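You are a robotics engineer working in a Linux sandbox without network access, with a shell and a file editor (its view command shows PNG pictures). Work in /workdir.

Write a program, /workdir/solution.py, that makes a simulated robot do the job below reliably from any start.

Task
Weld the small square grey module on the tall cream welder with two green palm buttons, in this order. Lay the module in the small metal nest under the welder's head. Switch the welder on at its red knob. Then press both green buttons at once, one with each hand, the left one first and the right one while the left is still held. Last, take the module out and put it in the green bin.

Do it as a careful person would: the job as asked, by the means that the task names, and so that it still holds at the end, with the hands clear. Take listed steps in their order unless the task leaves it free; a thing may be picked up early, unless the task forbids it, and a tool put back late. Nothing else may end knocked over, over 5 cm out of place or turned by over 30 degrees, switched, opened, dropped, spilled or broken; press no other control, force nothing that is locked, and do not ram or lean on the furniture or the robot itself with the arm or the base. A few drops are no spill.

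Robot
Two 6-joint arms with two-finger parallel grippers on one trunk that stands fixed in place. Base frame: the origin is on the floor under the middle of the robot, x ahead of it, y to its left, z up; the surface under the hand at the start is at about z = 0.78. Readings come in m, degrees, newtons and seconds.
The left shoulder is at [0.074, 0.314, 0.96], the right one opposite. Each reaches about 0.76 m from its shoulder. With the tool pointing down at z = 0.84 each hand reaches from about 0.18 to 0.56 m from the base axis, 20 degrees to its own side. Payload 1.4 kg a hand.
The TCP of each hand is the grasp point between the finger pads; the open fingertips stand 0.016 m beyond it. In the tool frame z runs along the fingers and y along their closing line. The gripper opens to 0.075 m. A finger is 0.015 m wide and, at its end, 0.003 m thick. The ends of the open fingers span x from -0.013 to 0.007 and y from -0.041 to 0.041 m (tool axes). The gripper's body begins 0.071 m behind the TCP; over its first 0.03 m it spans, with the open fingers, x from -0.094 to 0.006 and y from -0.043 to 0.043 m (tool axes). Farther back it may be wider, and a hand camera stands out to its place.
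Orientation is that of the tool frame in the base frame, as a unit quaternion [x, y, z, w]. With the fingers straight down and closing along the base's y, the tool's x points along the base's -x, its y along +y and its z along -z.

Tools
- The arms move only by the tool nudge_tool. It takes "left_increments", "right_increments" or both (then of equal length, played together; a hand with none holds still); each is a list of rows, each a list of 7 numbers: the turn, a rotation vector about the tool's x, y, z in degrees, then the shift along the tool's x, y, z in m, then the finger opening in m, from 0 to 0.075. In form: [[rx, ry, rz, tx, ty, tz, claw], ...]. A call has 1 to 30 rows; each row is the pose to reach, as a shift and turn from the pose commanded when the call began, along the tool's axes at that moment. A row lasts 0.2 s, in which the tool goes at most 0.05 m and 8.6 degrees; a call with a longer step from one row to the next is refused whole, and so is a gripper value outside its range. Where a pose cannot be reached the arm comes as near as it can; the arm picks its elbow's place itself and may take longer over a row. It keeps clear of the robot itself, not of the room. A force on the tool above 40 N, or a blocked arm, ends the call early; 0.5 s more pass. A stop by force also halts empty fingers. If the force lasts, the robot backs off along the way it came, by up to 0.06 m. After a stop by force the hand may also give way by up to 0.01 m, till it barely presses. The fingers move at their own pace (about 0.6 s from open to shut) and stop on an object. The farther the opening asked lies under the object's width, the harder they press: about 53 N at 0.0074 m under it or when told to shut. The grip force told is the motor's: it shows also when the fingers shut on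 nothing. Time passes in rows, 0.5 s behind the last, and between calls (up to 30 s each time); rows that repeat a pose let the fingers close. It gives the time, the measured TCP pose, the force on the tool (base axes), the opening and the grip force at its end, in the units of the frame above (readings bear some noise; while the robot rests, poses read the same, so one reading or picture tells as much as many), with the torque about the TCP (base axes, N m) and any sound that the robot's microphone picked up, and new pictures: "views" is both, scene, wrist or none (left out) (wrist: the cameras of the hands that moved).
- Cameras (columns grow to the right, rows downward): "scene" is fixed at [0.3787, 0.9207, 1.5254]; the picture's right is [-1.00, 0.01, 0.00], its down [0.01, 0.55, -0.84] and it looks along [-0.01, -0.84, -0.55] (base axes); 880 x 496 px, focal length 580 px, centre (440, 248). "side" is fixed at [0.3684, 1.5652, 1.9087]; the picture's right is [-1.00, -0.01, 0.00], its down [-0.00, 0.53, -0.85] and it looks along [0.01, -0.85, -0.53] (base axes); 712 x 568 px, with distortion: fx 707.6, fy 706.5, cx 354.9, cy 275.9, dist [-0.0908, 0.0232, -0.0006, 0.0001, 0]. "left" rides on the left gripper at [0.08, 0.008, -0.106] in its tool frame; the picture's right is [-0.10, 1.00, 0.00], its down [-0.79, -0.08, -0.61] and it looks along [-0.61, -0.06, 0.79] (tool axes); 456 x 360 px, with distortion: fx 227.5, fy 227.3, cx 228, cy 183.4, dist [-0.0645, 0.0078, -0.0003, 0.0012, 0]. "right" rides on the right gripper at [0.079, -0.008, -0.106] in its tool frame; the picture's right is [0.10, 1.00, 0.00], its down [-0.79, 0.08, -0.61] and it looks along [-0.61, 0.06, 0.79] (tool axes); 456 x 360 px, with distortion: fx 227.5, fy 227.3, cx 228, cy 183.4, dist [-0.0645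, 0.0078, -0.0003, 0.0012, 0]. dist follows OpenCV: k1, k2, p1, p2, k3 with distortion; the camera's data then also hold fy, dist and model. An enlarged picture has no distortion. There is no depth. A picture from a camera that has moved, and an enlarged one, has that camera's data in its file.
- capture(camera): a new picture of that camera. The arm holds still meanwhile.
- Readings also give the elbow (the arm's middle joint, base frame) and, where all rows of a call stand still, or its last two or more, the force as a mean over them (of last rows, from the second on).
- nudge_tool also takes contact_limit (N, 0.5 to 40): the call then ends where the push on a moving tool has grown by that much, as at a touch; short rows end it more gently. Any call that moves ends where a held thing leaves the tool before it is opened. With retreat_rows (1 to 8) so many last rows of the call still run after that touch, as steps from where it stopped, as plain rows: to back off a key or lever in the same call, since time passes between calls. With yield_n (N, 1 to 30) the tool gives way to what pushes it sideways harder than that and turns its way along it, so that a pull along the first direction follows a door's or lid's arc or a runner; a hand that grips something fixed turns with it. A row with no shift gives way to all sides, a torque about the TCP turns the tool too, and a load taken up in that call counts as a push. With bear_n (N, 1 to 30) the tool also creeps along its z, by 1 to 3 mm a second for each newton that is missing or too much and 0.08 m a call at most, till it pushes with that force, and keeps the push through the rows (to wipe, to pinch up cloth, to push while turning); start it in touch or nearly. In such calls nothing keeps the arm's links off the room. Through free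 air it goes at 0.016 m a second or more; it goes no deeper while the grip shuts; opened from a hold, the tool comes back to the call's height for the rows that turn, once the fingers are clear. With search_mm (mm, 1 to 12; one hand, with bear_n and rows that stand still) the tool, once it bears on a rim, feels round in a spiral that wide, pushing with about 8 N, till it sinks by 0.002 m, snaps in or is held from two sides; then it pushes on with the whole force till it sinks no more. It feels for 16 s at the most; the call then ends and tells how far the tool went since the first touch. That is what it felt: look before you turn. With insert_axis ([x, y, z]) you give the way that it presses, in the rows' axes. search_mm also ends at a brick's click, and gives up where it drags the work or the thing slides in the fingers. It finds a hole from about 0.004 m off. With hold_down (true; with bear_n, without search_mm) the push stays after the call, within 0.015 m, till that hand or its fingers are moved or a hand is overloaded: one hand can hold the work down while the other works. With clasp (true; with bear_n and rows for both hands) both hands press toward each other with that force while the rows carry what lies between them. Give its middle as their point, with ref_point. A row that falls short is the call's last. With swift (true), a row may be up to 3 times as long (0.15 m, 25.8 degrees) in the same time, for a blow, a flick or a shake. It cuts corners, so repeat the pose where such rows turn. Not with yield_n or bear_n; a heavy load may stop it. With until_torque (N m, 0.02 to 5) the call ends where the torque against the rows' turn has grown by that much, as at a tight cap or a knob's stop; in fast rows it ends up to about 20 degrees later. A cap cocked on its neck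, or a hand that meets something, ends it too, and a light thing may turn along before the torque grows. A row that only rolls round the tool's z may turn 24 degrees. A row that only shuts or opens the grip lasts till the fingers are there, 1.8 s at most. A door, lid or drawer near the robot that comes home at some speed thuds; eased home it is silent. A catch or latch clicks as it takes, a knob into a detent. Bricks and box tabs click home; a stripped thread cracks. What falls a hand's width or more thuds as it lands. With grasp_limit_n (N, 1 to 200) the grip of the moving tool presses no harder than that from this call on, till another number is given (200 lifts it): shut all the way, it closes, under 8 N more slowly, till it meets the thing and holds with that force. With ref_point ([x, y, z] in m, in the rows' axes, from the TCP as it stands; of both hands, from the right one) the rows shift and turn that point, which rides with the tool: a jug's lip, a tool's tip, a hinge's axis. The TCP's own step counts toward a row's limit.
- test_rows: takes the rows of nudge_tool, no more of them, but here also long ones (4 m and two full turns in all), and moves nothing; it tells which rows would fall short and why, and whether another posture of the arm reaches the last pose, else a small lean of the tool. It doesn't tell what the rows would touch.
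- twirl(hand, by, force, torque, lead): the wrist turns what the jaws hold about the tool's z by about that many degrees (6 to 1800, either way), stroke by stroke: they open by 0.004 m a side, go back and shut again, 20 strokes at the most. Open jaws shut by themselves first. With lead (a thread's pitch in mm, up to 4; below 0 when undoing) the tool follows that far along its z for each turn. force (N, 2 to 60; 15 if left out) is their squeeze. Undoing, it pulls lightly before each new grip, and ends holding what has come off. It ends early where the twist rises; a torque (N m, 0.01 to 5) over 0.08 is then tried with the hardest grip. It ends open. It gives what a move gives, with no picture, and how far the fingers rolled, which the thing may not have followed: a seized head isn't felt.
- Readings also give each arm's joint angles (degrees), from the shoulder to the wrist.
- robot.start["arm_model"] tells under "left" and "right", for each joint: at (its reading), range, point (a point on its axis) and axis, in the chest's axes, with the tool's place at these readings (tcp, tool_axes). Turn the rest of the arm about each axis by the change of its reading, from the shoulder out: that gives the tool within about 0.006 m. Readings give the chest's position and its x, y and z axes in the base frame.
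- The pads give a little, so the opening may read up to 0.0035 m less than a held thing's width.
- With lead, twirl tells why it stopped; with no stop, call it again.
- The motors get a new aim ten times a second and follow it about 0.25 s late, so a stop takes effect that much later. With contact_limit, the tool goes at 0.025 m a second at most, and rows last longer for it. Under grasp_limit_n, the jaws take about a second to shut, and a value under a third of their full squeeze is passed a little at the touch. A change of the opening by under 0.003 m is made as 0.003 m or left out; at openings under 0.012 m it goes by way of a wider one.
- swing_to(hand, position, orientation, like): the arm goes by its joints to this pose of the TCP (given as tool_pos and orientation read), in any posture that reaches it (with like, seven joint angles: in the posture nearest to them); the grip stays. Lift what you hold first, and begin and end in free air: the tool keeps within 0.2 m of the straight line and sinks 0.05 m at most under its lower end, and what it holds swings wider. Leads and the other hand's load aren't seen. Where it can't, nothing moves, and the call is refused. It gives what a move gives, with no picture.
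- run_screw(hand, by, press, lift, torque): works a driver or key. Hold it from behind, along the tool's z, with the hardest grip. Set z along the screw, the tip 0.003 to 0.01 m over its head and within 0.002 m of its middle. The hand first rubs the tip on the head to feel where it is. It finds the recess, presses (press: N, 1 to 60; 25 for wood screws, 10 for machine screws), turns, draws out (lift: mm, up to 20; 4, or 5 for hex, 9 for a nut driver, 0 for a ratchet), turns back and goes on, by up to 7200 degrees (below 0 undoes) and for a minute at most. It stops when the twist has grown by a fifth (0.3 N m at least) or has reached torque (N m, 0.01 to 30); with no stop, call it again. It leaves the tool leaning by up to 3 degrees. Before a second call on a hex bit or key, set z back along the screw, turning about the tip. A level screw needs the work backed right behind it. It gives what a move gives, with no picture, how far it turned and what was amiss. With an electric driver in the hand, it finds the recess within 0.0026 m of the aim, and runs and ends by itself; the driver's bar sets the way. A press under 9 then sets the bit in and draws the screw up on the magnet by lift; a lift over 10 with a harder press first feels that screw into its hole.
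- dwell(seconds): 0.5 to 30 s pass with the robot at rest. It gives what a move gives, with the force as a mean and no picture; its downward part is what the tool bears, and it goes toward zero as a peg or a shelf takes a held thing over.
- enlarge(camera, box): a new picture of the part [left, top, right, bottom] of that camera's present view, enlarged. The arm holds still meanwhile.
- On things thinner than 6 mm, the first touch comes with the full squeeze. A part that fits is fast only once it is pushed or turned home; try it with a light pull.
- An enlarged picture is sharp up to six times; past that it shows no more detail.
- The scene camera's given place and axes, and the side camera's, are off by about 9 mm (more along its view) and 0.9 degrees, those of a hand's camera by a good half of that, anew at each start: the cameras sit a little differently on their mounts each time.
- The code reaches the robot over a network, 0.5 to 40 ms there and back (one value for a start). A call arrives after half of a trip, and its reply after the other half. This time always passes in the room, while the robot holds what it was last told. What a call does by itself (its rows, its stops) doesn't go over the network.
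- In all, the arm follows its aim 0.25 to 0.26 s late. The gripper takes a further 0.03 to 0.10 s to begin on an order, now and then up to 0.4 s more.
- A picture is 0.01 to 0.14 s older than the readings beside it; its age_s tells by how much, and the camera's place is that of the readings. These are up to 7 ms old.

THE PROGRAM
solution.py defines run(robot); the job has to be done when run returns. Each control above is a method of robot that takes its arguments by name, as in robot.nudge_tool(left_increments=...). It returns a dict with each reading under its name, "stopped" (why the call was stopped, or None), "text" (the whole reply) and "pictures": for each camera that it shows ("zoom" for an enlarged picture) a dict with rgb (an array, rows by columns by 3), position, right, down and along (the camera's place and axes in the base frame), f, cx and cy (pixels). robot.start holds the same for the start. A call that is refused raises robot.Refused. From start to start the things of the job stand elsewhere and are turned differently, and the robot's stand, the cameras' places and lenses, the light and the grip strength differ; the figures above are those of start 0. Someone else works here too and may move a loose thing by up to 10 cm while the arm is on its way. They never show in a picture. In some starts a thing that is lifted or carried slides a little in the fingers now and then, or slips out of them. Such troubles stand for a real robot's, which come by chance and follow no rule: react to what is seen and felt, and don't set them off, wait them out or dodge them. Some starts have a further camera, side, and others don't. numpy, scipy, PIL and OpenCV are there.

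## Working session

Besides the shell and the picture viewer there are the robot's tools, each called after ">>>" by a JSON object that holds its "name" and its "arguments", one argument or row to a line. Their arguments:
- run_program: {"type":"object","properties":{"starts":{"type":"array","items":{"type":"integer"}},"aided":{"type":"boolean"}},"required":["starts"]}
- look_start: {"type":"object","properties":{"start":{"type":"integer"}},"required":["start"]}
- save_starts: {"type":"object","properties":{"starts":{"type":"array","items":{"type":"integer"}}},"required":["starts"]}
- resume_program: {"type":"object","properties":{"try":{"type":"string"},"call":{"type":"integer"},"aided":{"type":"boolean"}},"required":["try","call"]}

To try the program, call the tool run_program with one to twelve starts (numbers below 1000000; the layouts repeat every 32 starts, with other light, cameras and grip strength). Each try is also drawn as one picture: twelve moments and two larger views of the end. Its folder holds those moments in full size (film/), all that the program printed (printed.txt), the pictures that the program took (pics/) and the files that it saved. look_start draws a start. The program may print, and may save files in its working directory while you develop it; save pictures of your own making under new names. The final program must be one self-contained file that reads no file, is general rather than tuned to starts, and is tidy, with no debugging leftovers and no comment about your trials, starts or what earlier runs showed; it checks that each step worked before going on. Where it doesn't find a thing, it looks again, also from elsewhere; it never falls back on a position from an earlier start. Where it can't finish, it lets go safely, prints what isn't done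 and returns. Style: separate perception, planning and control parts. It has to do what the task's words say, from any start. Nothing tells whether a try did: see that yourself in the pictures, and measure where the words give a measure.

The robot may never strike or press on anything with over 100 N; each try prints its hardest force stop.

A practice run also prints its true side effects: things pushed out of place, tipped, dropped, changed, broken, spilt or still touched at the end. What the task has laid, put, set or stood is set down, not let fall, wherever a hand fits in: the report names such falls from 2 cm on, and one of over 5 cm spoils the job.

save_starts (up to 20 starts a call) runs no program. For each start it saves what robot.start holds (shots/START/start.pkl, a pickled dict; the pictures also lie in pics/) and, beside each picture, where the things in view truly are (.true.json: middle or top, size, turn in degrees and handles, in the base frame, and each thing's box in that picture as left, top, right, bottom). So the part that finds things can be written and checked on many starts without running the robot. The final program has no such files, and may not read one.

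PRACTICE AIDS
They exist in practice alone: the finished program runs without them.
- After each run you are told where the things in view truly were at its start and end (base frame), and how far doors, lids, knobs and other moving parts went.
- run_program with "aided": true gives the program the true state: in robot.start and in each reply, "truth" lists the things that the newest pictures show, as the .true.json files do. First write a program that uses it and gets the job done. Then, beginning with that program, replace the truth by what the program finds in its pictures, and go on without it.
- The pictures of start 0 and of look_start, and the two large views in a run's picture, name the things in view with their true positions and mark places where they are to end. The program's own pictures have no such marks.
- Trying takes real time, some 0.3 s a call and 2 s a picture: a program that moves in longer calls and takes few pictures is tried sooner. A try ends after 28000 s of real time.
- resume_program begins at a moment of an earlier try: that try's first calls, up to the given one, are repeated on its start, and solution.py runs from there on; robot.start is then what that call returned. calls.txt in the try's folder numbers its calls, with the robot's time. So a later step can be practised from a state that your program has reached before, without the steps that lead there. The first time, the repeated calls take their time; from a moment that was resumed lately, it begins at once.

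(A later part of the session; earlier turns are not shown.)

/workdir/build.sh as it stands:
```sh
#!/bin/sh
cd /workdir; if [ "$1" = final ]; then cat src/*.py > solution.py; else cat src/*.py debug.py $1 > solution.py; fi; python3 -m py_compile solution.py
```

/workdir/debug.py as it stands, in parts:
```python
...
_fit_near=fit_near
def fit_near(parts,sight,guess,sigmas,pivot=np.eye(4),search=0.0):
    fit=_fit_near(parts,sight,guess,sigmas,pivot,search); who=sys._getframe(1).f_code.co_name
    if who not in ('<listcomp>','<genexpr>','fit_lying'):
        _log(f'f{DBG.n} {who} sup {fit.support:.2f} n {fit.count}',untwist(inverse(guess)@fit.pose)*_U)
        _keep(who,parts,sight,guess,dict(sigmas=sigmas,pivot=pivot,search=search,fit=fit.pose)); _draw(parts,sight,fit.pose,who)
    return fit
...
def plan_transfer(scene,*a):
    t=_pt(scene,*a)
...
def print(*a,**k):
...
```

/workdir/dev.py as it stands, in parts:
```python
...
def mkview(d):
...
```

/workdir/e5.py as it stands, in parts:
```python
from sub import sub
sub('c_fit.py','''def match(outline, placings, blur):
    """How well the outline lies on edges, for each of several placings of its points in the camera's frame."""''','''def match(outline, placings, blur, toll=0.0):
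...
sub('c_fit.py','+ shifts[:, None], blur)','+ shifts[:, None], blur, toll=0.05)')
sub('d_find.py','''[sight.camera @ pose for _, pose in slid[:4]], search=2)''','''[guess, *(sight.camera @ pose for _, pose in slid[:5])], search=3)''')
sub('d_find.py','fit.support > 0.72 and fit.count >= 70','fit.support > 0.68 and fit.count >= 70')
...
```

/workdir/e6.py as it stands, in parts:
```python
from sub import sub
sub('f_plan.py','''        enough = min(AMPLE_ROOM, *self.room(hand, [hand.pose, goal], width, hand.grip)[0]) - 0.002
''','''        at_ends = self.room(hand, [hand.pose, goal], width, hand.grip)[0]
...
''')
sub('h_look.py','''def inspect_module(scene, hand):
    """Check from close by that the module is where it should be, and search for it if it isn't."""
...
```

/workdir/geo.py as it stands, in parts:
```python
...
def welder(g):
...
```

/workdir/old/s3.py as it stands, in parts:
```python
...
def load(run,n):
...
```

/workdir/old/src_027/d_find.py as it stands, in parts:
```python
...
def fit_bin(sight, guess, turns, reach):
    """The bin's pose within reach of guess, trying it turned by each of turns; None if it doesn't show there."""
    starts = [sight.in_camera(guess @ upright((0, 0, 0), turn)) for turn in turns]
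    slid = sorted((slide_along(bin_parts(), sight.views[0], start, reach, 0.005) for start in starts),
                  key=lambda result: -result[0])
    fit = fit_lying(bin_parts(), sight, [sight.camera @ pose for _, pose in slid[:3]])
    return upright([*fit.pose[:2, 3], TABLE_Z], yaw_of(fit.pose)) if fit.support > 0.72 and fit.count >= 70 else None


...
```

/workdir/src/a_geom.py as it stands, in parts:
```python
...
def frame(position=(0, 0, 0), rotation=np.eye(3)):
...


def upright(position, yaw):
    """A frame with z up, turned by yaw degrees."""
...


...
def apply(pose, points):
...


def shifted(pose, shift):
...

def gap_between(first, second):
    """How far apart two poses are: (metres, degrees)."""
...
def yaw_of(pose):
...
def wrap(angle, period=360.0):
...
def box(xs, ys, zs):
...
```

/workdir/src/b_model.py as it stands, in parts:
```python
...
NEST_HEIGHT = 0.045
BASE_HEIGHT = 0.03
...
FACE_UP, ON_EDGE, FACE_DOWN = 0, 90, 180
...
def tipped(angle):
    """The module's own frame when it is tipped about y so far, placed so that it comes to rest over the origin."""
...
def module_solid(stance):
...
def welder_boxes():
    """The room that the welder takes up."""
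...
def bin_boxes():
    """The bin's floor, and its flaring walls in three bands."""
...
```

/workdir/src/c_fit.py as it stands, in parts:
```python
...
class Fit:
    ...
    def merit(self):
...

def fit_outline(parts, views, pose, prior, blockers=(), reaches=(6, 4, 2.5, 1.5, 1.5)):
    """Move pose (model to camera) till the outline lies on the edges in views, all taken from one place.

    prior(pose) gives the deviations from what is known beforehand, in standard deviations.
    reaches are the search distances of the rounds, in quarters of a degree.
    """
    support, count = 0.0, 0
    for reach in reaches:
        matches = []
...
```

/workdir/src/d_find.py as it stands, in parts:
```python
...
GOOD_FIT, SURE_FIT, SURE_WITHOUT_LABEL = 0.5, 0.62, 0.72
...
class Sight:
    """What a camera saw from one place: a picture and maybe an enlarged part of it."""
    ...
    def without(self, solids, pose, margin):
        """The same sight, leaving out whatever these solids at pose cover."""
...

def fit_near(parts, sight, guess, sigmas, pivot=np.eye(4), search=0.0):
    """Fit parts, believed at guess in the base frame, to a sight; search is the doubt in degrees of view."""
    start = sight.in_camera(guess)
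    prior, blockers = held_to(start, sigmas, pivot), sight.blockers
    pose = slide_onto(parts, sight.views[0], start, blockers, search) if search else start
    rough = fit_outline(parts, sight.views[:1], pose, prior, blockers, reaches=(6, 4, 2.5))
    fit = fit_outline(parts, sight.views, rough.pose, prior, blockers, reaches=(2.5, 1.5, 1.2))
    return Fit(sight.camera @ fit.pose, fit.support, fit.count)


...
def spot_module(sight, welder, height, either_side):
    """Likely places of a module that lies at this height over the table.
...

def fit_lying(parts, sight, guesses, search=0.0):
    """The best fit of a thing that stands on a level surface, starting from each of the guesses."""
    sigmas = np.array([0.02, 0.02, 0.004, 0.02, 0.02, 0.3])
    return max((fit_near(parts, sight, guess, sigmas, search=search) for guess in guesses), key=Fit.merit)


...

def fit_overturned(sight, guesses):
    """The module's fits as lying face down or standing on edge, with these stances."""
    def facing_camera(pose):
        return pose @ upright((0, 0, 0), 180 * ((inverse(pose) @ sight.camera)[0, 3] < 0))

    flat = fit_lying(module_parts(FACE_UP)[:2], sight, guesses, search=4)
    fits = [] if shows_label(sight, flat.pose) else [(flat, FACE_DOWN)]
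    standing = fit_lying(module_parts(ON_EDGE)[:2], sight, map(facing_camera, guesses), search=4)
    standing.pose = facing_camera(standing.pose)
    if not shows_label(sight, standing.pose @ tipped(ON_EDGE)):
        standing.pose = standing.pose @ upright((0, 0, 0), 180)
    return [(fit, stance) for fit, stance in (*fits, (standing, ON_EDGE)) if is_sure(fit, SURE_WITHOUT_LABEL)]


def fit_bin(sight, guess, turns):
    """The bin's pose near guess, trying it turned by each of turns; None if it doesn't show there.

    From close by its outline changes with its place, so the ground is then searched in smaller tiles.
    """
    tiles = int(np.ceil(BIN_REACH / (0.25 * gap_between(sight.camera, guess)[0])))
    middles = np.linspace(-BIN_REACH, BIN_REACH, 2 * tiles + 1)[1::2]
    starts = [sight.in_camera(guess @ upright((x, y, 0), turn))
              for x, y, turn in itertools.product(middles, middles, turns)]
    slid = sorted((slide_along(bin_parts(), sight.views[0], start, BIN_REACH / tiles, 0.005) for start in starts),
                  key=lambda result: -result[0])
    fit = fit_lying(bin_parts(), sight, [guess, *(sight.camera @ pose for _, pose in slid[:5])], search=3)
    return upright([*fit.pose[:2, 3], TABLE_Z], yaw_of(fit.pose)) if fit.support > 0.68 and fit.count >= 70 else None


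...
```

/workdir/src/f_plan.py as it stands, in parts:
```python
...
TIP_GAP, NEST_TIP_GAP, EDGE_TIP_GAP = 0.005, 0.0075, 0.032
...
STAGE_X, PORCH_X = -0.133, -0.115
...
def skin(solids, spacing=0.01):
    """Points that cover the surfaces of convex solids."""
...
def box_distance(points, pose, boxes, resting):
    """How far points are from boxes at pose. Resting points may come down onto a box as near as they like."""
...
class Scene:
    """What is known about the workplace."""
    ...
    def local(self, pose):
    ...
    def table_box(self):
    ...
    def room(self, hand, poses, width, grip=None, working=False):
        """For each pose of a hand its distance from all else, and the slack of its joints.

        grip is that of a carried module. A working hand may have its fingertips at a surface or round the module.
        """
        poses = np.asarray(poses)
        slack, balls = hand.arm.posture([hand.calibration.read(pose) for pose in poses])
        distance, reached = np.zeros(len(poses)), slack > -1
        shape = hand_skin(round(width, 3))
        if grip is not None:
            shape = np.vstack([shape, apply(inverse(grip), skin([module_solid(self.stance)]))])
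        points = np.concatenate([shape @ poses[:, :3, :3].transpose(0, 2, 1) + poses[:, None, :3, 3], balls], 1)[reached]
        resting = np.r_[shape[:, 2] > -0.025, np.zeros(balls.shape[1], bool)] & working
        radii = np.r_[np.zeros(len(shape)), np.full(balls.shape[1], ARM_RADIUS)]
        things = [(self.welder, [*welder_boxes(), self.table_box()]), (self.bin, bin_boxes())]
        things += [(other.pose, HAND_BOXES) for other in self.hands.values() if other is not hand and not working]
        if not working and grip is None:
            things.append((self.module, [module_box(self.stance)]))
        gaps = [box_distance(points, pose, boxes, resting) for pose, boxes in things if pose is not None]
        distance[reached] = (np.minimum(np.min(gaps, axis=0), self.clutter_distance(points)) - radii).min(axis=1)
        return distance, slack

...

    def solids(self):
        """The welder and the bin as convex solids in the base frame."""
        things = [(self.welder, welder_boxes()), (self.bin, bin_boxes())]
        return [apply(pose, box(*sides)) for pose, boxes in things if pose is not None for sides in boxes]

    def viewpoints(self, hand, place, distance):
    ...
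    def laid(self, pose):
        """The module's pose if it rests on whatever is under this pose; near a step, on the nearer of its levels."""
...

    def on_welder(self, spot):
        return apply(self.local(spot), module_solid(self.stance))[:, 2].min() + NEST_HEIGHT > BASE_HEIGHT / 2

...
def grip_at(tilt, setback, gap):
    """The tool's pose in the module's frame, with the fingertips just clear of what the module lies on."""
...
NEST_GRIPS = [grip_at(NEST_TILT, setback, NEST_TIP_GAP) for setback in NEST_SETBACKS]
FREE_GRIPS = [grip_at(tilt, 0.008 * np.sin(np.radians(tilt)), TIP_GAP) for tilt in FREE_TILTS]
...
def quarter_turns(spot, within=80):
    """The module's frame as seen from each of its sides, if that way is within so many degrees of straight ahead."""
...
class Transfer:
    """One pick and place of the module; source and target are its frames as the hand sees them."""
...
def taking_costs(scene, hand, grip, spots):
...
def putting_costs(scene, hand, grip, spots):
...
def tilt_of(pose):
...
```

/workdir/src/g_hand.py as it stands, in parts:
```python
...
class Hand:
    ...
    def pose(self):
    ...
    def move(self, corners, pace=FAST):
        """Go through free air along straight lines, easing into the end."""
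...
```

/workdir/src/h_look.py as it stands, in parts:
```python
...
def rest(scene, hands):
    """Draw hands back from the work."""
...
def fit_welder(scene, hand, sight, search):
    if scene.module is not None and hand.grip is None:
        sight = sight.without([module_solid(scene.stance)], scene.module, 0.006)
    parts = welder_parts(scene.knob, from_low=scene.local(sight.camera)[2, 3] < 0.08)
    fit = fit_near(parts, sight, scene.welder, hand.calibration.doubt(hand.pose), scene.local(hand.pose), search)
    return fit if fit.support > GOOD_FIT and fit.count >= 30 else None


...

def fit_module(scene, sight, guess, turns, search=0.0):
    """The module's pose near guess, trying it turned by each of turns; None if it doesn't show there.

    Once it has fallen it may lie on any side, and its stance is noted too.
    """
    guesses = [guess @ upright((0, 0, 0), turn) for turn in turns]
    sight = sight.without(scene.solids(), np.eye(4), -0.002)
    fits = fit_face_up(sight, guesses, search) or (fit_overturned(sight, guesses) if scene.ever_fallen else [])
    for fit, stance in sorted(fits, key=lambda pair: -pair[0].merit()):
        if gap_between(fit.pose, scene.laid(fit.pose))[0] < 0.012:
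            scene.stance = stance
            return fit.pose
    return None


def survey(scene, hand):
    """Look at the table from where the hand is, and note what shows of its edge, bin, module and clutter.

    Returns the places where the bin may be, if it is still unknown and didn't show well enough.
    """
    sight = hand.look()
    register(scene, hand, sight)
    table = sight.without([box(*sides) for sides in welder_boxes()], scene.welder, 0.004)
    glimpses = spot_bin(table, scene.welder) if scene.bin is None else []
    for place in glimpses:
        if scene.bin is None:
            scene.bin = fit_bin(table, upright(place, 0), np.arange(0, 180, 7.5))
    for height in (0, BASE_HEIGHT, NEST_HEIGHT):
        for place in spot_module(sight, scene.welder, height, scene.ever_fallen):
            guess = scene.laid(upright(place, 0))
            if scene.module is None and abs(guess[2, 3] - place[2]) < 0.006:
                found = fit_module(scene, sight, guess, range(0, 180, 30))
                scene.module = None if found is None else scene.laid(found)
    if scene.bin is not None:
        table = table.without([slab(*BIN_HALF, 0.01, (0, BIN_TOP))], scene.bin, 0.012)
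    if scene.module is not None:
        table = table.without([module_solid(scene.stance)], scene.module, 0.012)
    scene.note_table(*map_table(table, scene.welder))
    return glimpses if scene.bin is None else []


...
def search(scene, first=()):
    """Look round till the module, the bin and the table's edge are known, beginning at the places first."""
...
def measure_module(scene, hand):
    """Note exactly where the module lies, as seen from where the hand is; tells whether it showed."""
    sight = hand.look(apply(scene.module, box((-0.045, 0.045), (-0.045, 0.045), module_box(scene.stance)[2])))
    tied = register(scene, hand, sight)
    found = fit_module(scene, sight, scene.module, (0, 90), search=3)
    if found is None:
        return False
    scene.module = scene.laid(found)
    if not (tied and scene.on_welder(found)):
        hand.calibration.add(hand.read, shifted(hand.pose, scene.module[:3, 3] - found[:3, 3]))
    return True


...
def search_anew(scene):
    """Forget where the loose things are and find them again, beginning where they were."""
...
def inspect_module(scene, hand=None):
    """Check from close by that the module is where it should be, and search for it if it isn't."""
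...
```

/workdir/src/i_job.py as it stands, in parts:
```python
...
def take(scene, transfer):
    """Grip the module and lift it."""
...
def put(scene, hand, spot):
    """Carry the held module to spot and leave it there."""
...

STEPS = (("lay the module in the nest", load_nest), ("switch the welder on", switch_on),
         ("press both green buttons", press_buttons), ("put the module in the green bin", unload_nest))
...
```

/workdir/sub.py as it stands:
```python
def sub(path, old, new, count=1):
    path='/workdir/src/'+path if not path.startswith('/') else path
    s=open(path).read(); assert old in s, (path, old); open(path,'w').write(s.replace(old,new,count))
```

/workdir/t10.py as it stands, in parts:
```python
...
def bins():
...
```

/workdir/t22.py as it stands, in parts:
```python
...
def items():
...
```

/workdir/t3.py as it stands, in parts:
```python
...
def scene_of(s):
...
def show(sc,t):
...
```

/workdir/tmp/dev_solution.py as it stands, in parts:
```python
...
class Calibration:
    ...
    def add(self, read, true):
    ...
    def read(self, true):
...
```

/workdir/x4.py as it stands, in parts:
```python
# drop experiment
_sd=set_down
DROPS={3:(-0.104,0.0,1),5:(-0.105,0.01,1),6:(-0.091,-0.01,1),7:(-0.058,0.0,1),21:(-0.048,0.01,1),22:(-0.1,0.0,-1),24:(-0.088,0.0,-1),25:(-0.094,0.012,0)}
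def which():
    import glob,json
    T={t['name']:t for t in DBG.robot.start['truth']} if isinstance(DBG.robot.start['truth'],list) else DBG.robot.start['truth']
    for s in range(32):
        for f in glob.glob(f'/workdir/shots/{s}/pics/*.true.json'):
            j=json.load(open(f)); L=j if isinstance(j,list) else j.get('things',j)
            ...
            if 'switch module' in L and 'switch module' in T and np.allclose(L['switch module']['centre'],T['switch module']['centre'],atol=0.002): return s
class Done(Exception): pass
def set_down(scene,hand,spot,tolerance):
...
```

```bash
cd /workdir && python3 - <<'E'
from sub import sub
sub('d_find.py','''def fit_near(parts, sight, guess, sigmas, pivot=np.eye(4), search=0.0):
    """Fit parts, believed at guess in the base frame, to a sight; search is the doubt in degrees of view."""
''','''def fit_near(parts, sight, guess, sigmas, pivot=np.eye(4), search=0.0, play=0.0):
    """Fit parts, believed at guess in the base frame, to a sight; search is the doubt in degrees of view.

    play widens the reach of each round, for a thing so near that the errors of the lens show.
    """
''')
sub('d_find.py','reaches=(6, 4, 2.5))','np.add((6, 4, 2.5), play))')
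sub('d_find.py','reaches=(2.5, 1.5, 1.2))','np.add((2.5, 1.5, 1.2), play))')
sub('c_fit.py','blockers=(), reaches=(6, 4, 2.5, 1.5, 1.5)):','blockers, reaches):')
sub('d_find.py','def fit_lying(parts, sight, guesses, search=0.0):','def fit_lying(parts, sight, guesses, search, play=0.0):')
sub('d_find.py','sigmas, search=search) for guess in guesses)','sigmas, search=search, play=play) for guess in guesses)')
sub('d_find.py','for _, pose in slid[:5])], search=3)','for _, pose in slid[:5])], search=3, play=4)')
sub('d_find.py','if fit.support > 0.68 and fit.count >= 70','if fit.support > 0.72 and fit.count >= 70')
sub('h_look.py','fit.support > GOOD_FIT and fit.count >= 30 else','fit.support > GOOD_FIT and fit.merit() > 12 else')
s=open('src/h_look.py').read()
a=s.index('def fit_module('); b=s.index('def survey(')
s=s[:a]+'''def fit_module(scene, sight, guesses, turns, search=0.0):
    """The module's pose near one of the guesses, trying it turned by each of turns; None if it doesn't show there.

    Once it has fallen it may lie on any side, and its stance is noted too.
    """
    sight = sight.without(scene.solids(), np.eye(4), -0.002)
    starts = [[guess @ upright((0, 0, 0), turn) for turn in turns] for guess in guesses]
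    for fit_stances in (fit_face_up, fit_overturned)[:1 + scene.ever_fallen]:
        fits = [pair for poses in starts for pair in fit_stances(sight, poses, search)]
        for fit, stance in sorted(fits, key=lambda pair: -pair[0].merit()):
            if scene.could_lie(fit.pose, stance):
                scene.stance = stance
                return fit.pose
    return None


'''+s[b:]
open('src/h_look.py','w').write(s)
sub('h_look.py','''    for height in (0, BASE_HEIGHT, NEST_HEIGHT):
        for place in spot_module(sight, scene.welder, height, scene.ever_fallen):
            guess = scene.laid(upright(place, 0))
            if scene.module is None and abs(guess[2, 3] - place[2]) < 0.006:
                found = fit_module(scene, sight, guess, range(0, 180, 30))
                scene.module = None if found is None else scene.laid(found)
''','''    if scene.module is None:
        spots = [upright(place, 0) for height in (0, BASE_HEIGHT, NEST_HEIGHT)
                 for place in spot_module(sight, scene.welder, height, scene.ever_fallen)]
        guesses = [scene.laid(spot) for spot in spots if gap_between(spot, scene.laid(spot))[0] < 0.006]
        found = fit_module(scene, sight, guesses, range(0, 180, 30))
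        scene.module = None if found is None else scene.laid(found)
''')
sub('h_look.py','fit_module(scene, sight, scene.module, (0, 90), search=3)','fit_module(scene, sight, [scene.module], (0, 90), search=3)')
sub('d_find.py','def fit_overturned(sight, guesses):','def fit_overturned(sight, guesses, search):')
sub('d_find.py','sight, guesses, search=4)','sight, guesses, max(search, 4))')
sub('d_find.py','map(facing_camera, guesses), search=4)','map(facing_camera, guesses), max(search, 4))')
sub('f_plan.py','''    def on_welder(self, spot):''','''    def could_lie(self, pose, stance):
        """Whether the module can rest at pose: held up by something, and not within the welder or a wall of the bin."""
        core = apply(self.laid(pose), skin([0.6 * module_solid(stance) + [0, 0, 0.008]], 0.005))
        free = all(box_distance(core, place, boxes, False).min() > 0 for place, boxes in self.things())
        on_table = self.local(pose)[0, 3] > self.table_box()[0][0]
        return free and on_table and gap_between(pose, self.laid(pose))[0] < 0.012

    def on_welder(self, spot):''')
sub('f_plan.py','''    def solids(self):
        """The welder and the bin as convex solids in the base frame."""
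        things = [(self.welder, welder_boxes()), (self.bin, bin_boxes())]
        return [apply(pose, box(*sides)) for pose, boxes in things if pose is not None for sides in boxes]
''','''    def things(self):
        """The welder and, once it has been found, the bin, each as its pose and the boxes that it takes up."""
        return [(self.welder, welder_boxes())] + ([] if self.bin is None else [(self.bin, bin_boxes())])

    def solids(self):
        """The welder and the bin as convex solids in the base frame."""
        return [apply(pose, box(*sides)) for pose, boxes in self.things() for sides in boxes]
''')
sub('f_plan.py','things = [(self.welder, [*welder_boxes(), self.table_box()]), (self.bin, bin_boxes())]','things = [*self.things(), (self.welder, [self.table_box()])]')
E
python3 - <<'E'
s=open('/workdir/debug.py').read()
s=s.replace("def fit_near(parts,sight,guess,sigmas,pivot=np.eye(4),search=0.0):\n    fit=_fit_near(parts,sight,guess,sigmas,pivot,search)","def fit_near(parts,sight,guess,sigmas,pivot=np.eye(4),search=0.0,play=0.0):\n    fit=_fit_near(parts,sight,guess,sigmas,pivot,search,play)")
open('/workdir/debug.py','w').write(s)
E
cat > t39.py <<'E'
from t3 import *
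for run in ('032_start3','032_start25','032_start5'):
    S=pickle.load(open(f'runs/{run}/drop.pkl','rb'))
    for d in S:
        sight=Sight([mkview(v) for v in d['views']],d['camera'],d['blockers'])
        scene=Scene({},d['welder']); scene.bin=d['bin']; scene.edge=d['edge']; scene.ever_fallen=True
        T=d['truth']['switch module']; N=np.array(d['truth']['ultrasonic welder nest']['top'])
        t0=time.time()
        spots = [upright(place, 0) for height in (0, BASE_HEIGHT, NEST_HEIGHT)
                 for place in spot_module(sight, scene.welder, height, scene.ever_fallen)]
        guesses = [scene.laid(spot) for spot in spots if gap_between(spot, scene.laid(spot))[0] < 0.006]
        found = fit_module(scene, sight, guesses, range(0, 180, 30))
        if found is None: print(run,'none',len(guesses),round(time.time()-t0,1))
        else:
            L=scene.local(found); print(run,'stance',scene.stance,'err',(L[:2,3]-(np.array(T['centre'])-N)[:2])*1e3,round(wrap(yaw_of(L)-T['yaw'],90),1),'true tilt',T['tilt'],len(guesses),round(time.time()-t0,1))
E
python3 t39.py
cat > t46.py <<'E'
from t3 import *
import dev
from multiprocessing import Pool
B=[b for b in pickle.load(open('tmp/bins.pkl','rb'))]
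def work(b):
    sight=Sight([mkview(b['view'])],b['camera'],b['blockers']); got=[]
    _fl=dev.fit_lying
    def fl(*a,**k): f=_fl(*a,**k); got.append(f); return f
    dev.fit_lying=fl
    near=b['dist']<0.3 and len(b['blockers'])<10
    r=fit_bin(sight,b['guess'],np.arange(-15,16,7.5) if abs(yaw_of(b['guess']))>0.01 else np.arange(0,180,7.5)); dev.fit_lying=_fl; f=got[0]
    err=np.linalg.norm(f.pose[:2,3]-b['true'][:2,3])*1e3
    return b['run'],b['n'],round(float(b['dist']),2),r is not None,round(f.support,2),f.count,round(float(err)),round(float(wrap(yaw_of(f.pose)-yaw_of(b['true']),180))),round(float(np.linalg.norm(b['fit'][:2,3]-b['true'][:2,3])*1e3))
if __name__=='__main__':
    R=Pool(2).map(work,B)
    print(len(R),sum(r[3] for r in R),np.percentile([r[6] for r in R if r[3]],[50,90]),np.percentile([r[8] for r in R if r[3]],[50,90]))
    for r in R:
        if (r[3] and (r[6]>14 or r[4]<0.8)) or (not r[3] and r[5]>=70): print(r)
E
python3 t46.py
```

```text
032_start3 stance 180 err [-0.1495  0.649 ] -0.5 true tilt 180 4 4.8
032_start3 stance 180 err [-0.9471 -1.3059] 0.5 true tilt 180 3 3.8
032_start3 stance 180 err [0.8024 0.8375] -0.8 true tilt 180 5 5.2
032_start3 stance 180 err [-0.9597  0.2917] -0.4 true tilt 180 5 7.9
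032_start3 stance 180 err [ 0.0248 -3.4903] 0.9 true tilt 180 6 9.6
032_start25 stance 180 err [1.397 0.108] -0.7 true tilt 180 7 6.7
032_start25 stance 180 err [ 1.5457 -4.1085] 0.8 true tilt 180 3 3.4
032_start25 stance 180 err [1.0273 0.6385] -0.5 true tilt 180 6 5.6
032_start25 stance 180 err [0.2307 0.1664] 0.3 true tilt 180 6 6.1
032_start25 stance 180 err [13.6458  6.3032] -0.1 true tilt 180 4 5.0
032_start5 stance 0 err [0.1583 0.1766] -0.5 true tilt 0 3 1.2
032_start5 stance 0 err [0.1121 1.7707] -0.4 true tilt 0 5 1.9
032_start5 stance 0 err [ 0.24   -0.9296] -0.5 true tilt 0 5 1.5
032_start5 stance 0 err [ 1.5021 -0.0172] -0.1 true tilt 0 4 2.0
032_start5 stance 0 err [0.4246 0.802 ] -0.3 true tilt 0 6 2.9
146 122 [ 6. 13.] [ 5. 37.]
('024_start23', 28, 0.2, False, 0.45, 204, 32, 89, 32)
('024_start23', 37, 0.21, False, 0.48, 196, 34, 89, 44)
('024_start23', 46, 0.21, False, 0.47, 203, 34, 89, 46)
('024_start23', 55, 0.21, False, 0.45, 222, 35, 89, 45)
('024_start23', 73, 0.21, False, 0.46, 208, 36, 89, 44)
('025_start14', 7, 0.7, True, 0.97, 90, 33, 0, 101)
('026_start17', 9, 0.75, True, 0.96, 93, 18, 0, 6)
('026_start17', 11, 0.31, True, 0.97, 174, 17, 0, 16)
('028_start7', 9, 0.58, True, 0.99, 152, 18, 0, 9)
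('031_start22', 9, 0.59, True, 0.73, 90, 17, 8, 5)
('031_start7', 9, 0.58, True, 0.99, 154, 16, -1, 7)
('033_start25', 37, 0.34, True, 0.99, 228, 92, -3, 92)
('033_start25', 100, 0.37, True, 0.78, 209, 4, -2, 2)
('033_start25', 133, 0.68, True, 1.0, 78, 16, 0, 4)
('033_start25', 155, 0.25, True, 0.75, 174, 10, -1, 23)
('033_start25', 156, 0.21, False, 0.44, 194, 29, 88, 26)
('033_start25', 157, 0.27, False, 0.34, 207, 49, 88, 69)
('033_start25', 158, 0.34, False, 0.48, 169, 36, 89, 12)
('033_start3', 91, 0.21, True, 0.99, 195, 15, 0, 16)
```

```bash
cd /workdir && cat > x6.py <<'E'

# stand the module on edge first, then do the job
exec(open('/workdir/x4.py').read().split('class Done')[0].replace('_sd=set_down',''))
SETUP={0:(90,66.5,0,0.1),1:(-90,-15,20,0.12),2:(90,66.5,60,0.16),5:(-90,-15,-40,0.05),7:(90,66.5,-50,0.0)}
_ln=load_nest
DONE=[]
def load_nest(scene):
    if not DONE:
        DONE.append(1)
        angle,tilt,yaw,y=SETUP[which()]
        search(scene); inspect_module(scene)
        hand=scene.hands['left']; grip=grip_at(tilt,0.008 if tilt>0 else -0.012,TIP_GAP+0.002)
        sources=quarter_turns(scene.module); c=taking_costs(scene,hand,grip,sources); print('taking',c)
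        spots=[scene.welder@upright((STAGE_X,y+dy,-NEST_HEIGHT),yaw+dyaw)@tipped(angle) for dy in (0,0.04,-0.04,0.08) for dyaw in (0,15,-15)]
        p=putting_costs(scene,hand,grip,spots); print('putting',p)
        if np.isfinite(c.min()+p.min()):
            t=Transfer(hand,grip,sources[np.argmin(c)],spots[np.argmin(p)],0,ON_EDGE)
            take(scene,t); put(scene,hand,t.target)
            scene.stance=FACE_UP; scene.fallen=scene.ever_fallen=True
            hand.move([shifted(hand.pose,[0,0,0.04])])
            search_anew(scene); print('stance found',scene.stance, yaw_of(scene.module), 'wanted', yaw_of(t.target), angle)
    _ln(scene)
STEPS=(("lay the module in the nest", load_nest),)
E
./build.sh x6.py; cat > t47.py <<'E'
from t3 import *
SETUP={0:(90,66.5,0,0.1),1:(-90,-15,20,0.12),2:(90,66.5,60,0.16),5:(-90,-15,-40,0.05),7:(90,66.5,-50,0.0)}
for s,(angle,tilt,yaw,y) in SETUP.items():
    scene=scene_of(s)
    hand=scene.hands['left']; grip=grip_at(tilt,0.008 if tilt>0 else -0.012,TIP_GAP+0.002)
    sources=quarter_turns(scene.module); c=taking_costs(scene,hand,grip,sources)
    spots=[scene.welder@upright((STAGE_X,y+dy,-NEST_HEIGHT),yaw+dyaw)@tipped(angle) for dy in (0,0.04,-0.04,0.08) for dyaw in (0,15,-15)]
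    p=putting_costs(scene,hand,grip,spots); print(s,c.round(1),p.round(1))
E
python3 t47.py
```

```text
0 [inf inf] [inf inf inf inf inf inf inf inf inf inf inf inf]
1 [inf inf] [0. 0. 0. 0. 0. 0. 0. 0. 0. 0. 0. 0.]
2 [inf inf] [inf inf inf inf inf inf inf inf inf inf inf inf]
5 [inf inf] [0.1 0.  inf 0.1 0.  inf 0.1 0.  inf 0.1 0.  inf]
7 [1.1 inf] [inf inf inf inf inf inf inf inf inf inf inf inf]
```

```bash
cd /workdir && cat > t47.py <<'E'
from t3 import *
for s in (0,3,7,21,22,24):
    scene=scene_of(s); scene.module=scene.welder@upright((STAGE_X,0.1,-NEST_HEIGHT),0)
    hand=scene.hands['left']
    for angle,grip in ((90,NEST_GRIPS[0]),(90,FREE_GRIPS[-1]),(-90,grip_at(-22,-0.012,0.007))):
        sources=quarter_turns(scene.module,180); c=taking_costs(scene,hand,grip,sources)
        yaws=range(-150,181,30)
        spots=[scene.welder@upright((STAGE_X,y,-NEST_HEIGHT),yaw)@tipped(angle) for y in (0,0.1,0.2) for yaw in yaws]
        p=putting_costs(scene,hand,grip,spots); print(s,angle,round(tilt_of(grip)),c.round(1),[(y,yaw) for (y,yaw),v in zip(itertools.product((0,0.1,0.2),yaws),p) if v<3])
E
python3 t47.py
```

```text
0 90 67 [ 0. inf inf inf] [(0, -150), (0, -120), (0, 60), (0, 90), (0.1, -120), (0.1, -90), (0.1, 90), (0.2, -120), (0.2, -90), (0.2, 60), (0.2, 90), (0.2, 120)]
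0 90 52 [ 0. inf inf inf] [(0, -150), (0, -120), (0.1, -120), (0.1, 90), (0.2, -120), (0.2, 90), (0.2, 120)]
0 -90 22 [inf inf inf inf] [(0, -30), (0, 0), (0, 30), (0.1, -30), (0.1, 0), (0.1, 30), (0.2, -30), (0.2, 0), (0.2, 30)]
3 90 67 [ 0. inf inf inf] [(0, -150), (0, 90), (0.1, -120), (0.1, 90), (0.2, -120), (0.2, -90), (0.2, 90)]
3 90 52 [ 0. inf inf inf] [(0, -150), (0.1, -120), (0.1, 90), (0.2, -120), (0.2, 90)]
3 -90 22 [inf inf inf inf] [(0, -30), (0, 0), (0, 30), (0.1, -30), (0.1, 0), (0.1, 30), (0.2, -30), (0.2, 0), (0.2, 30)]
7 90 67 [ 0. inf inf inf] [(0, 90), (0.1, -120), (0.1, 90)]
7 90 52 [ 0. inf inf inf] [(0.1, -120), (0.1, 90)]
7 -90 22 [inf inf inf inf] [(0, -30), (0, 0), (0, 30), (0.1, -30), (0.1, 0), (0.1, 30), (0.2, -30), (0.2, 0), (0.2, 30)]
21 90 67 [ 0. inf inf inf] [(0, -150), (0.1, -120), (0.1, 90), (0.2, -120), (0.2, 90)]
21 90 52 [ 0. inf inf inf] [(0, -150), (0.1, -120), (0.1, 90), (0.2, -120), (0.2, 90)]
21 -90 22 [inf inf inf inf] [(0, -30), (0, 0), (0, 30), (0.1, -30), (0.1, 0), (0.1, 30), (0.2, -30), (0.2, 0), (0.2, 30)]
22 90 67 [ 0. inf inf inf] [(0, -150), (0, 90), (0.1, -120), (0.1, 90), (0.2, -120), (0.2, -90), (0.2, 90)]
22 90 52 [ 0. inf inf inf] [(0, -150), (0.1, -120), (0.1, 90), (0.2, -120), (0.2, 90), (0.2, 120)]
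22 -90 22 [inf inf inf inf] [(0, -30), (0, 0), (0, 30), (0.1, -30), (0.1, 0), (0.1, 30), (0.2, -30), (0.2, 0), (0.2, 30)]
24 90 67 [ 0. inf inf inf] [(0, -150), (0, 90), (0.1, -120), (0.1, 90), (0.2, -120), (0.2, -90), (0.2, 90)]
24 90 52 [ 0. inf inf inf] [(0, -150), (0.1, -120), (0.1, 90), (0.2, -120), (0.2, 90), (0.2, 120)]
24 -90 22 [inf inf inf inf] [(0, -30), (0, 0), (0, 30), (0.1, -30), (0.1, 0), (0.1, 30), (0.2, -30), (0.2, 0), (0.2, 30)]
```

```bash
cd /workdir && python3 - <<'E'
s=open('x4.py').read()
w=s[s.index('def which'):s.index('class Done')]
open('x6.py','w').write('''

# stand the module on edge first, then do the job
'''+w+'''
SETUP={0:(0.2,90),3:(0,-150),21:(0.1,-120),24:(0.2,-90)}
_ln=load_nest
DONE=[]
def load_nest(scene):
    if not DONE:
        DONE.append(1)
        y,yaw=SETUP[which()]
        search(scene); inspect_module(scene)
        hand=scene.hands['left']; grip=NEST_GRIPS[0]
        for _ in range(3):
            sources=quarter_turns(scene.module); c=taking_costs(scene,hand,grip,sources)
            if c.min()<2: break
            t=plan_transfer(scene,[scene.welder@upright((STAGE_X,0.12,-NEST_HEIGHT),0)],FREE_GRIPS); take(scene,t); put(scene,t.hand,t.target); inspect_module(scene,t.hand)
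        spots=[scene.welder@upright((STAGE_X,y+dy,-NEST_HEIGHT),yaw+dyaw)@tipped(90) for dy in (0,0.02,-0.02) for dyaw in (0,8,-8)]
        p=putting_costs(scene,hand,grip,spots); print('putting',p)
        t=Transfer(hand,grip,sources[np.argmin(c)],spots[np.argmin(p)],0,ON_EDGE)
        take(scene,t); put(scene,hand,t.target)
        scene.stance=ON_EDGE; scene.fallen=scene.ever_fallen=True
        rest(scene,[hand]); scene.stance=FACE_UP
        search_anew(scene); print('stance found',scene.stance, round(yaw_of(scene.module)), 'wanted', round(yaw_of(t.target)))
    _ln(scene)
STEPS=(("lay the module in the nest", load_nest),)
''')
E
./build.sh x6.py
```

```text
(no output)
```

>>> {"name": "run_program", "arguments": {
  "starts": [0,3,21,24],
  "aided": true
}}

```text
start 0: the program ran to its end; ended at 624 s after 411 calls; force stops 0; side effects: none; picture: runs/034_start0/film.png
truly, at the start (base frame, m): switch module middle [0.547, 0.327, 0.79], turned -165.0 degrees; ultrasonic welder nest top [0.59, 0.1, 0.825], turned -90.0 degrees; ultrasonic welder power switch middle [0.539, 0.1, 1.07], turned to -0.0 degrees (shut 0.0, open 90.0); ultrasonic welder left palm button middle [0.54, 0.215, 0.822], slid to -0.0 (shut 0.0, open 0.004); ultrasonic welder right palm button middle [0.54, -0.015, 0.822], slid to -0.0 (shut 0.0, open 0.004); parts bin middle [0.509, -0.194, 0.81], turned 100.0 degrees; insulating tape middle [0.49, 0.506, 0.789], turned 0.0 degrees; cross screwdriver middle [0.55, -0.63, 0.795], turned 15.0 degrees; screw station power switch middle [0.547, -0.685, 0.825], turned to -0.0 degrees (shut 0.0, open 90.0); ultrasonic welder tool middle [0.59, 0.1, 0.91], slid to -0.0 (shut 0.0, open 0.012)
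truly, at the end (base frame, m): switch module middle [0.453, 0.22, 0.79], turned -89.0 degrees; ultrasonic welder nest top [0.59, 0.1, 0.825], turned -90.0 degrees; ultrasonic welder power switch middle [0.539, 0.1, 1.07], turned to -0.0 degrees (shut 0.0, open 90.0); ultrasonic welder left palm button middle [0.54, 0.215, 0.822], slid to -0.0 (shut 0.0, open 0.004); ultrasonic welder right palm button middle [0.54, -0.015, 0.822], slid to -0.0 (shut 0.0, open 0.004); parts bin middle [0.509, -0.194, 0.81], turned 100.0 degrees; insulating tape middle [0.49, 0.506, 0.789], turned 0.0 degrees; cross screwdriver middle [0.55, -0.63, 0.795], turned 15.0 degrees; ultrasonic welder ram middle [0.59, 0.1, 1.008], slid to -0.0 (shut 0.0, open 0.06); ultrasonic welder tool middle [0.59, 0.1, 0.91], slid to -0.0 (shut 0.0, open 0.012); screw station power switch middle [0.547, -0.685, 0.825], turned to -0.0 degrees (shut 0.0, open 90.0)
truly, parts that move: ultrasonic welder power switch turns from 0 (shut) to 90 (open) degrees: -0 at the start, -0 to -0 on the way, -0 at the end; ultrasonic welder left palm button slides from 0 (shut) to 4 (open) mm: -0 at the start, -0 to -0 on the way, -0 at the end; ultrasonic welder right palm button slides from 0 (shut) to 4 (open) mm: -0 at the start, -0 to -0 on the way, -0 at the end; screw station power switch turns from 0 (shut) to 90 (open) degrees: -0 at the start, -0 to -0 on the way, -0 at the end; ultrasonic welder tool slides from 0 (shut) to 12 (open) mm: -0 at the start, -0 to -0 on the way, -0 at the end; ultrasonic welder ram slides from 0 (shut) to 60 (open) mm: -0 at the start, -0 to -0 on the way, -0 at the end
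putting [0. 0. 0. 0. 0. 0. 0. 0. 0.]
Beginning the step again: the module slipped out of the fingers.
Trying again: the module isn't where it was.
Trying again: the module isn't where it was.
Trying again: the module isn't where it was.
Trying again: the module isn't where it was.
Trying again: the module isn't where it was.
Trying again: the module isn't where it was.
Trying again: the module isn't where it was.
Trying again: the module isn't where it was.
Trying again: the module isn't where it was.
Trying again: the module isn't where it was.
Trying again: the module isn't where it was.
Trying again: the module isn't where it was.
Beginning the step again: the module couldn't be brought there.
Trying again: the module isn't where it was.
Trying again: the module isn't where it was.
Trying again: the module isn't where it was.
Trying again: the module isn't where it was.
Trying again: the module isn't where it was.
Trying again: the module isn't where it was.
Trying again: the module isn't where it was.
Trying again: the module isn't where it was.
Trying again: the module isn't where it was.
Trying again: the module isn't where it was.
Trying again: the module isn't where it was.
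Trying again: the module isn't where it was.
Stopped: the module couldn't be brought there. Not done: lay the module in the nest.

start 3: the program ran to its end; ended at 248 s after 187 calls; force stops 0; side effects: none; picture: runs/034_start3/film.png
truly, at the start (base frame, m): switch module middle [0.519, 0.21, 0.79], turned 82.0 degrees; ultrasonic welder nest top [0.64, 0.05, 0.825], turned -90.0 degrees; ultrasonic welder power switch middle [0.589, 0.05, 1.07], turned to -0.0 degrees (shut 0.0, open 90.0); ultrasonic welder left palm button middle [0.59, 0.165, 0.822], slid to -0.0 (shut 0.0, open 0.004); ultrasonic welder right palm button middle [0.59, -0.065, 0.822], slid to -0.0 (shut 0.0, open 0.004); parts bin middle [0.588, -0.254, 0.81], turned 127.0 degrees; insulating tape middle [0.54, 0.301, 0.789], turned 0.0 degrees; ultrasonic welder tool middle [0.64, 0.05, 0.91], slid to -0.0 (shut 0.0, open 0.012); ultrasonic welder ram middle [0.64, 0.05, 1.008], slid to -0.0 (shut 0.0, open 0.06); cross screwdriver middle [0.6, -0.68, 0.795], turned 15.0 degrees
truly, at the end (base frame, m): switch module middle [0.64, 0.052, 0.835], turned 90.0 degrees; ultrasonic welder nest top [0.64, 0.05, 0.825], turned -90.0 degrees; ultrasonic welder power switch middle [0.589, 0.05, 1.07], turned to -0.0 degrees (shut 0.0, open 90.0); ultrasonic welder left palm button middle [0.59, 0.165, 0.822], slid to -0.0 (shut 0.0, open 0.004); ultrasonic welder right palm button middle [0.59, -0.065, 0.822], slid to -0.0 (shut 0.0, open 0.004); parts bin middle [0.588, -0.254, 0.81], turned 127.0 degrees; insulating tape middle [0.54, 0.301, 0.789], turned 0.0 degrees
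truly, parts that move: ultrasonic welder power switch turns from 0 (shut) to 90 (open) degrees: -0 at the start, -0 to -0 on the way, -0 at the end; ultrasonic welder left palm button slides from 0 (shut) to 4 (open) mm: -0 at the start, -0 to -0 on the way, -0 at the end; ultrasonic welder right palm button slides from 0 (shut) to 4 (open) mm: -0 at the start, -0 to -0 on the way, -0 at the end; ultrasonic welder tool slides from 0 (shut) to 12 (open) mm: -0 at the start, -0 to -0 on the way, -0 at the end; ultrasonic welder ram slides from 0 (shut) to 60 (open) mm: -0 at the start, -0 to -0 on the way, -0 at the end
putting [0.4 0.  inf 0.6 0.  inf 0.2 0.  inf]
stance found 90 -143 wanted -142
Trying again: the module slipped out of the fingers.
Trying again: the module isn't where it was.
Done: lay the module in the nest.

start 21: the program ran to its end; ended at 435 s after 250 calls; force stops 0; side effects: none; picture: runs/034_start21/film.png
truly, at the start (base frame, m): switch module middle [0.507, 0.148, 0.79], turned 133.0 degrees; ultrasonic welder nest top [0.64, 0.0, 0.825], turned -90.0 degrees; ultrasonic welder power switch middle [0.589, 0.0, 1.07], turned to -0.0 degrees (shut 0.0, open 90.0); ultrasonic welder left palm button middle [0.59, 0.115, 0.822], slid to -0.0 (shut 0.0, open 0.004); ultrasonic welder right palm button middle [0.59, -0.115, 0.822], slid to -0.0 (shut 0.0, open 0.004); parts bin middle [0.595, -0.367, 0.81], turned -152.0 degrees; insulating tape middle [0.656, 0.36, 0.789], turned 0.0 degrees; ultrasonic welder tool middle [0.64, 0.0, 0.91], slid to -0.0 (shut 0.0, open 0.012); ultrasonic welder ram middle [0.64, 0.0, 1.008], slid to -0.0 (shut 0.0, open 0.06)
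truly, at the end (base frame, m): switch module middle [0.638, -0.001, 0.835], turned 0.0 degrees; ultrasonic welder nest top [0.64, 0.0, 0.825], turned -90.0 degrees; ultrasonic welder power switch middle [0.589, 0.0, 1.07], turned to -0.0 degrees (shut 0.0, open 90.0); ultrasonic welder left palm button middle [0.59, 0.115, 0.822], slid to -0.0 (shut 0.0, open 0.004); ultrasonic welder right palm button middle [0.59, -0.115, 0.822], slid to -0.0 (shut 0.0, open 0.004); parts bin middle [0.595, -0.367, 0.81], turned -152.0 degrees; insulating tape middle [0.656, 0.36, 0.789], turned 0.0 degrees
truly, parts that move: ultrasonic welder power switch turns from 0 (shut) to 90 (open) degrees: -0 at the start, -0 to -0 on the way, -0 at the end; ultrasonic welder left palm button slides from 0 (shut) to 4 (open) mm: -0 at the start, -0 to -0 on the way, -0 at the end; ultrasonic welder right palm button slides from 0 (shut) to 4 (open) mm: -0 at the start, -0 to -0 on the way, -0 at the end; ultrasonic welder tool slides from 0 (shut) to 12 (open) mm: -0 at the start, -0 to -0 on the way, -0 at the end; ultrasonic welder ram slides from 0 (shut) to 60 (open) mm: -0 at the start, -0 to -0 on the way, -0 at the end
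putting [0.  inf 0.  0.  0.3 0.  0.4 inf 0. ]
stance found 90 111 wanted -128
Beginning the step again: the module couldn't be brought there.
Done: lay the module in the nest.

start 24: the program ran to its end; ended at 409 s after 264 calls; force stops 0; side effects: none; picture: runs/034_start24/film.png
truly, at the start (base frame, m): switch module middle [0.563, 0.25, 0.79], turned -71.0 degrees; ultrasonic welder nest top [0.64, 0.05, 0.825], turned -90.0 degrees; ultrasonic welder power switch middle [0.589, 0.05, 1.07], turned to -0.0 degrees (shut 0.0, open 90.0); ultrasonic welder left palm button middle [0.59, 0.165, 0.822], slid to -0.0 (shut 0.0, open 0.004); ultrasonic welder right palm button middle [0.59, -0.065, 0.822], slid to -0.0 (shut 0.0, open 0.004); parts bin middle [0.643, -0.219, 0.81], turned 25.0 degrees; insulating tape middle [0.54, 0.459, 0.789], turned 0.0 degrees; ultrasonic welder tool middle [0.64, 0.05, 0.91], slid to -0.0 (shut 0.0, open 0.012); ultrasonic welder ram middle [0.64, 0.05, 1.008], slid to -0.0 (shut 0.0, open 0.06); cross screwdriver middle [0.6, -0.68, 0.795], turned 15.0 degrees
truly, at the end (base frame, m): switch module middle [0.639, 0.051, 0.835], turned -180.0 degrees; ultrasonic welder nest top [0.64, 0.05, 0.825], turned -90.0 degrees; ultrasonic welder power switch middle [0.589, 0.05, 1.07], turned to -0.0 degrees (shut 0.0, open 90.0); ultrasonic welder left palm button middle [0.59, 0.165, 0.822], slid to -0.0 (shut 0.0, open 0.004); ultrasonic welder right palm button middle [0.59, -0.065, 0.822], slid to -0.0 (shut 0.0, open 0.004); parts bin middle [0.643, -0.219, 0.81], turned 25.0 degrees; insulating tape middle [0.54, 0.459, 0.789], turned 0.0 degrees
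truly, parts that move: ultrasonic welder power switch turns from 0 (shut) to 90 (open) degrees: -0 at the start, -0 to -0 on the way, -0 at the end; ultrasonic welder left palm button slides from 0 (shut) to 4 (open) mm: -0 at the start, -0 to -0 on the way, -0 at the end; ultrasonic welder right palm button slides from 0 (shut) to 4 (open) mm: -0 at the start, -0 to -0 on the way, -0 at the end; ultrasonic welder tool slides from 0 (shut) to 12 (open) mm: -0 at the start, -0 to -0 on the way, -0 at the end; ultrasonic welder ram slides from 0 (shut) to 60 (open) mm: -0 at the start, -0 to -0 on the way, -0 at the end
putting [0.4 inf 0.  0.3 3.  0.  1.6 inf 0. ]
stance found 90 -99 wanted -98
Trying again: the module isn't where it was.
Trying again: the module slipped out of the fingers.
Done: lay the module in the nest.
```

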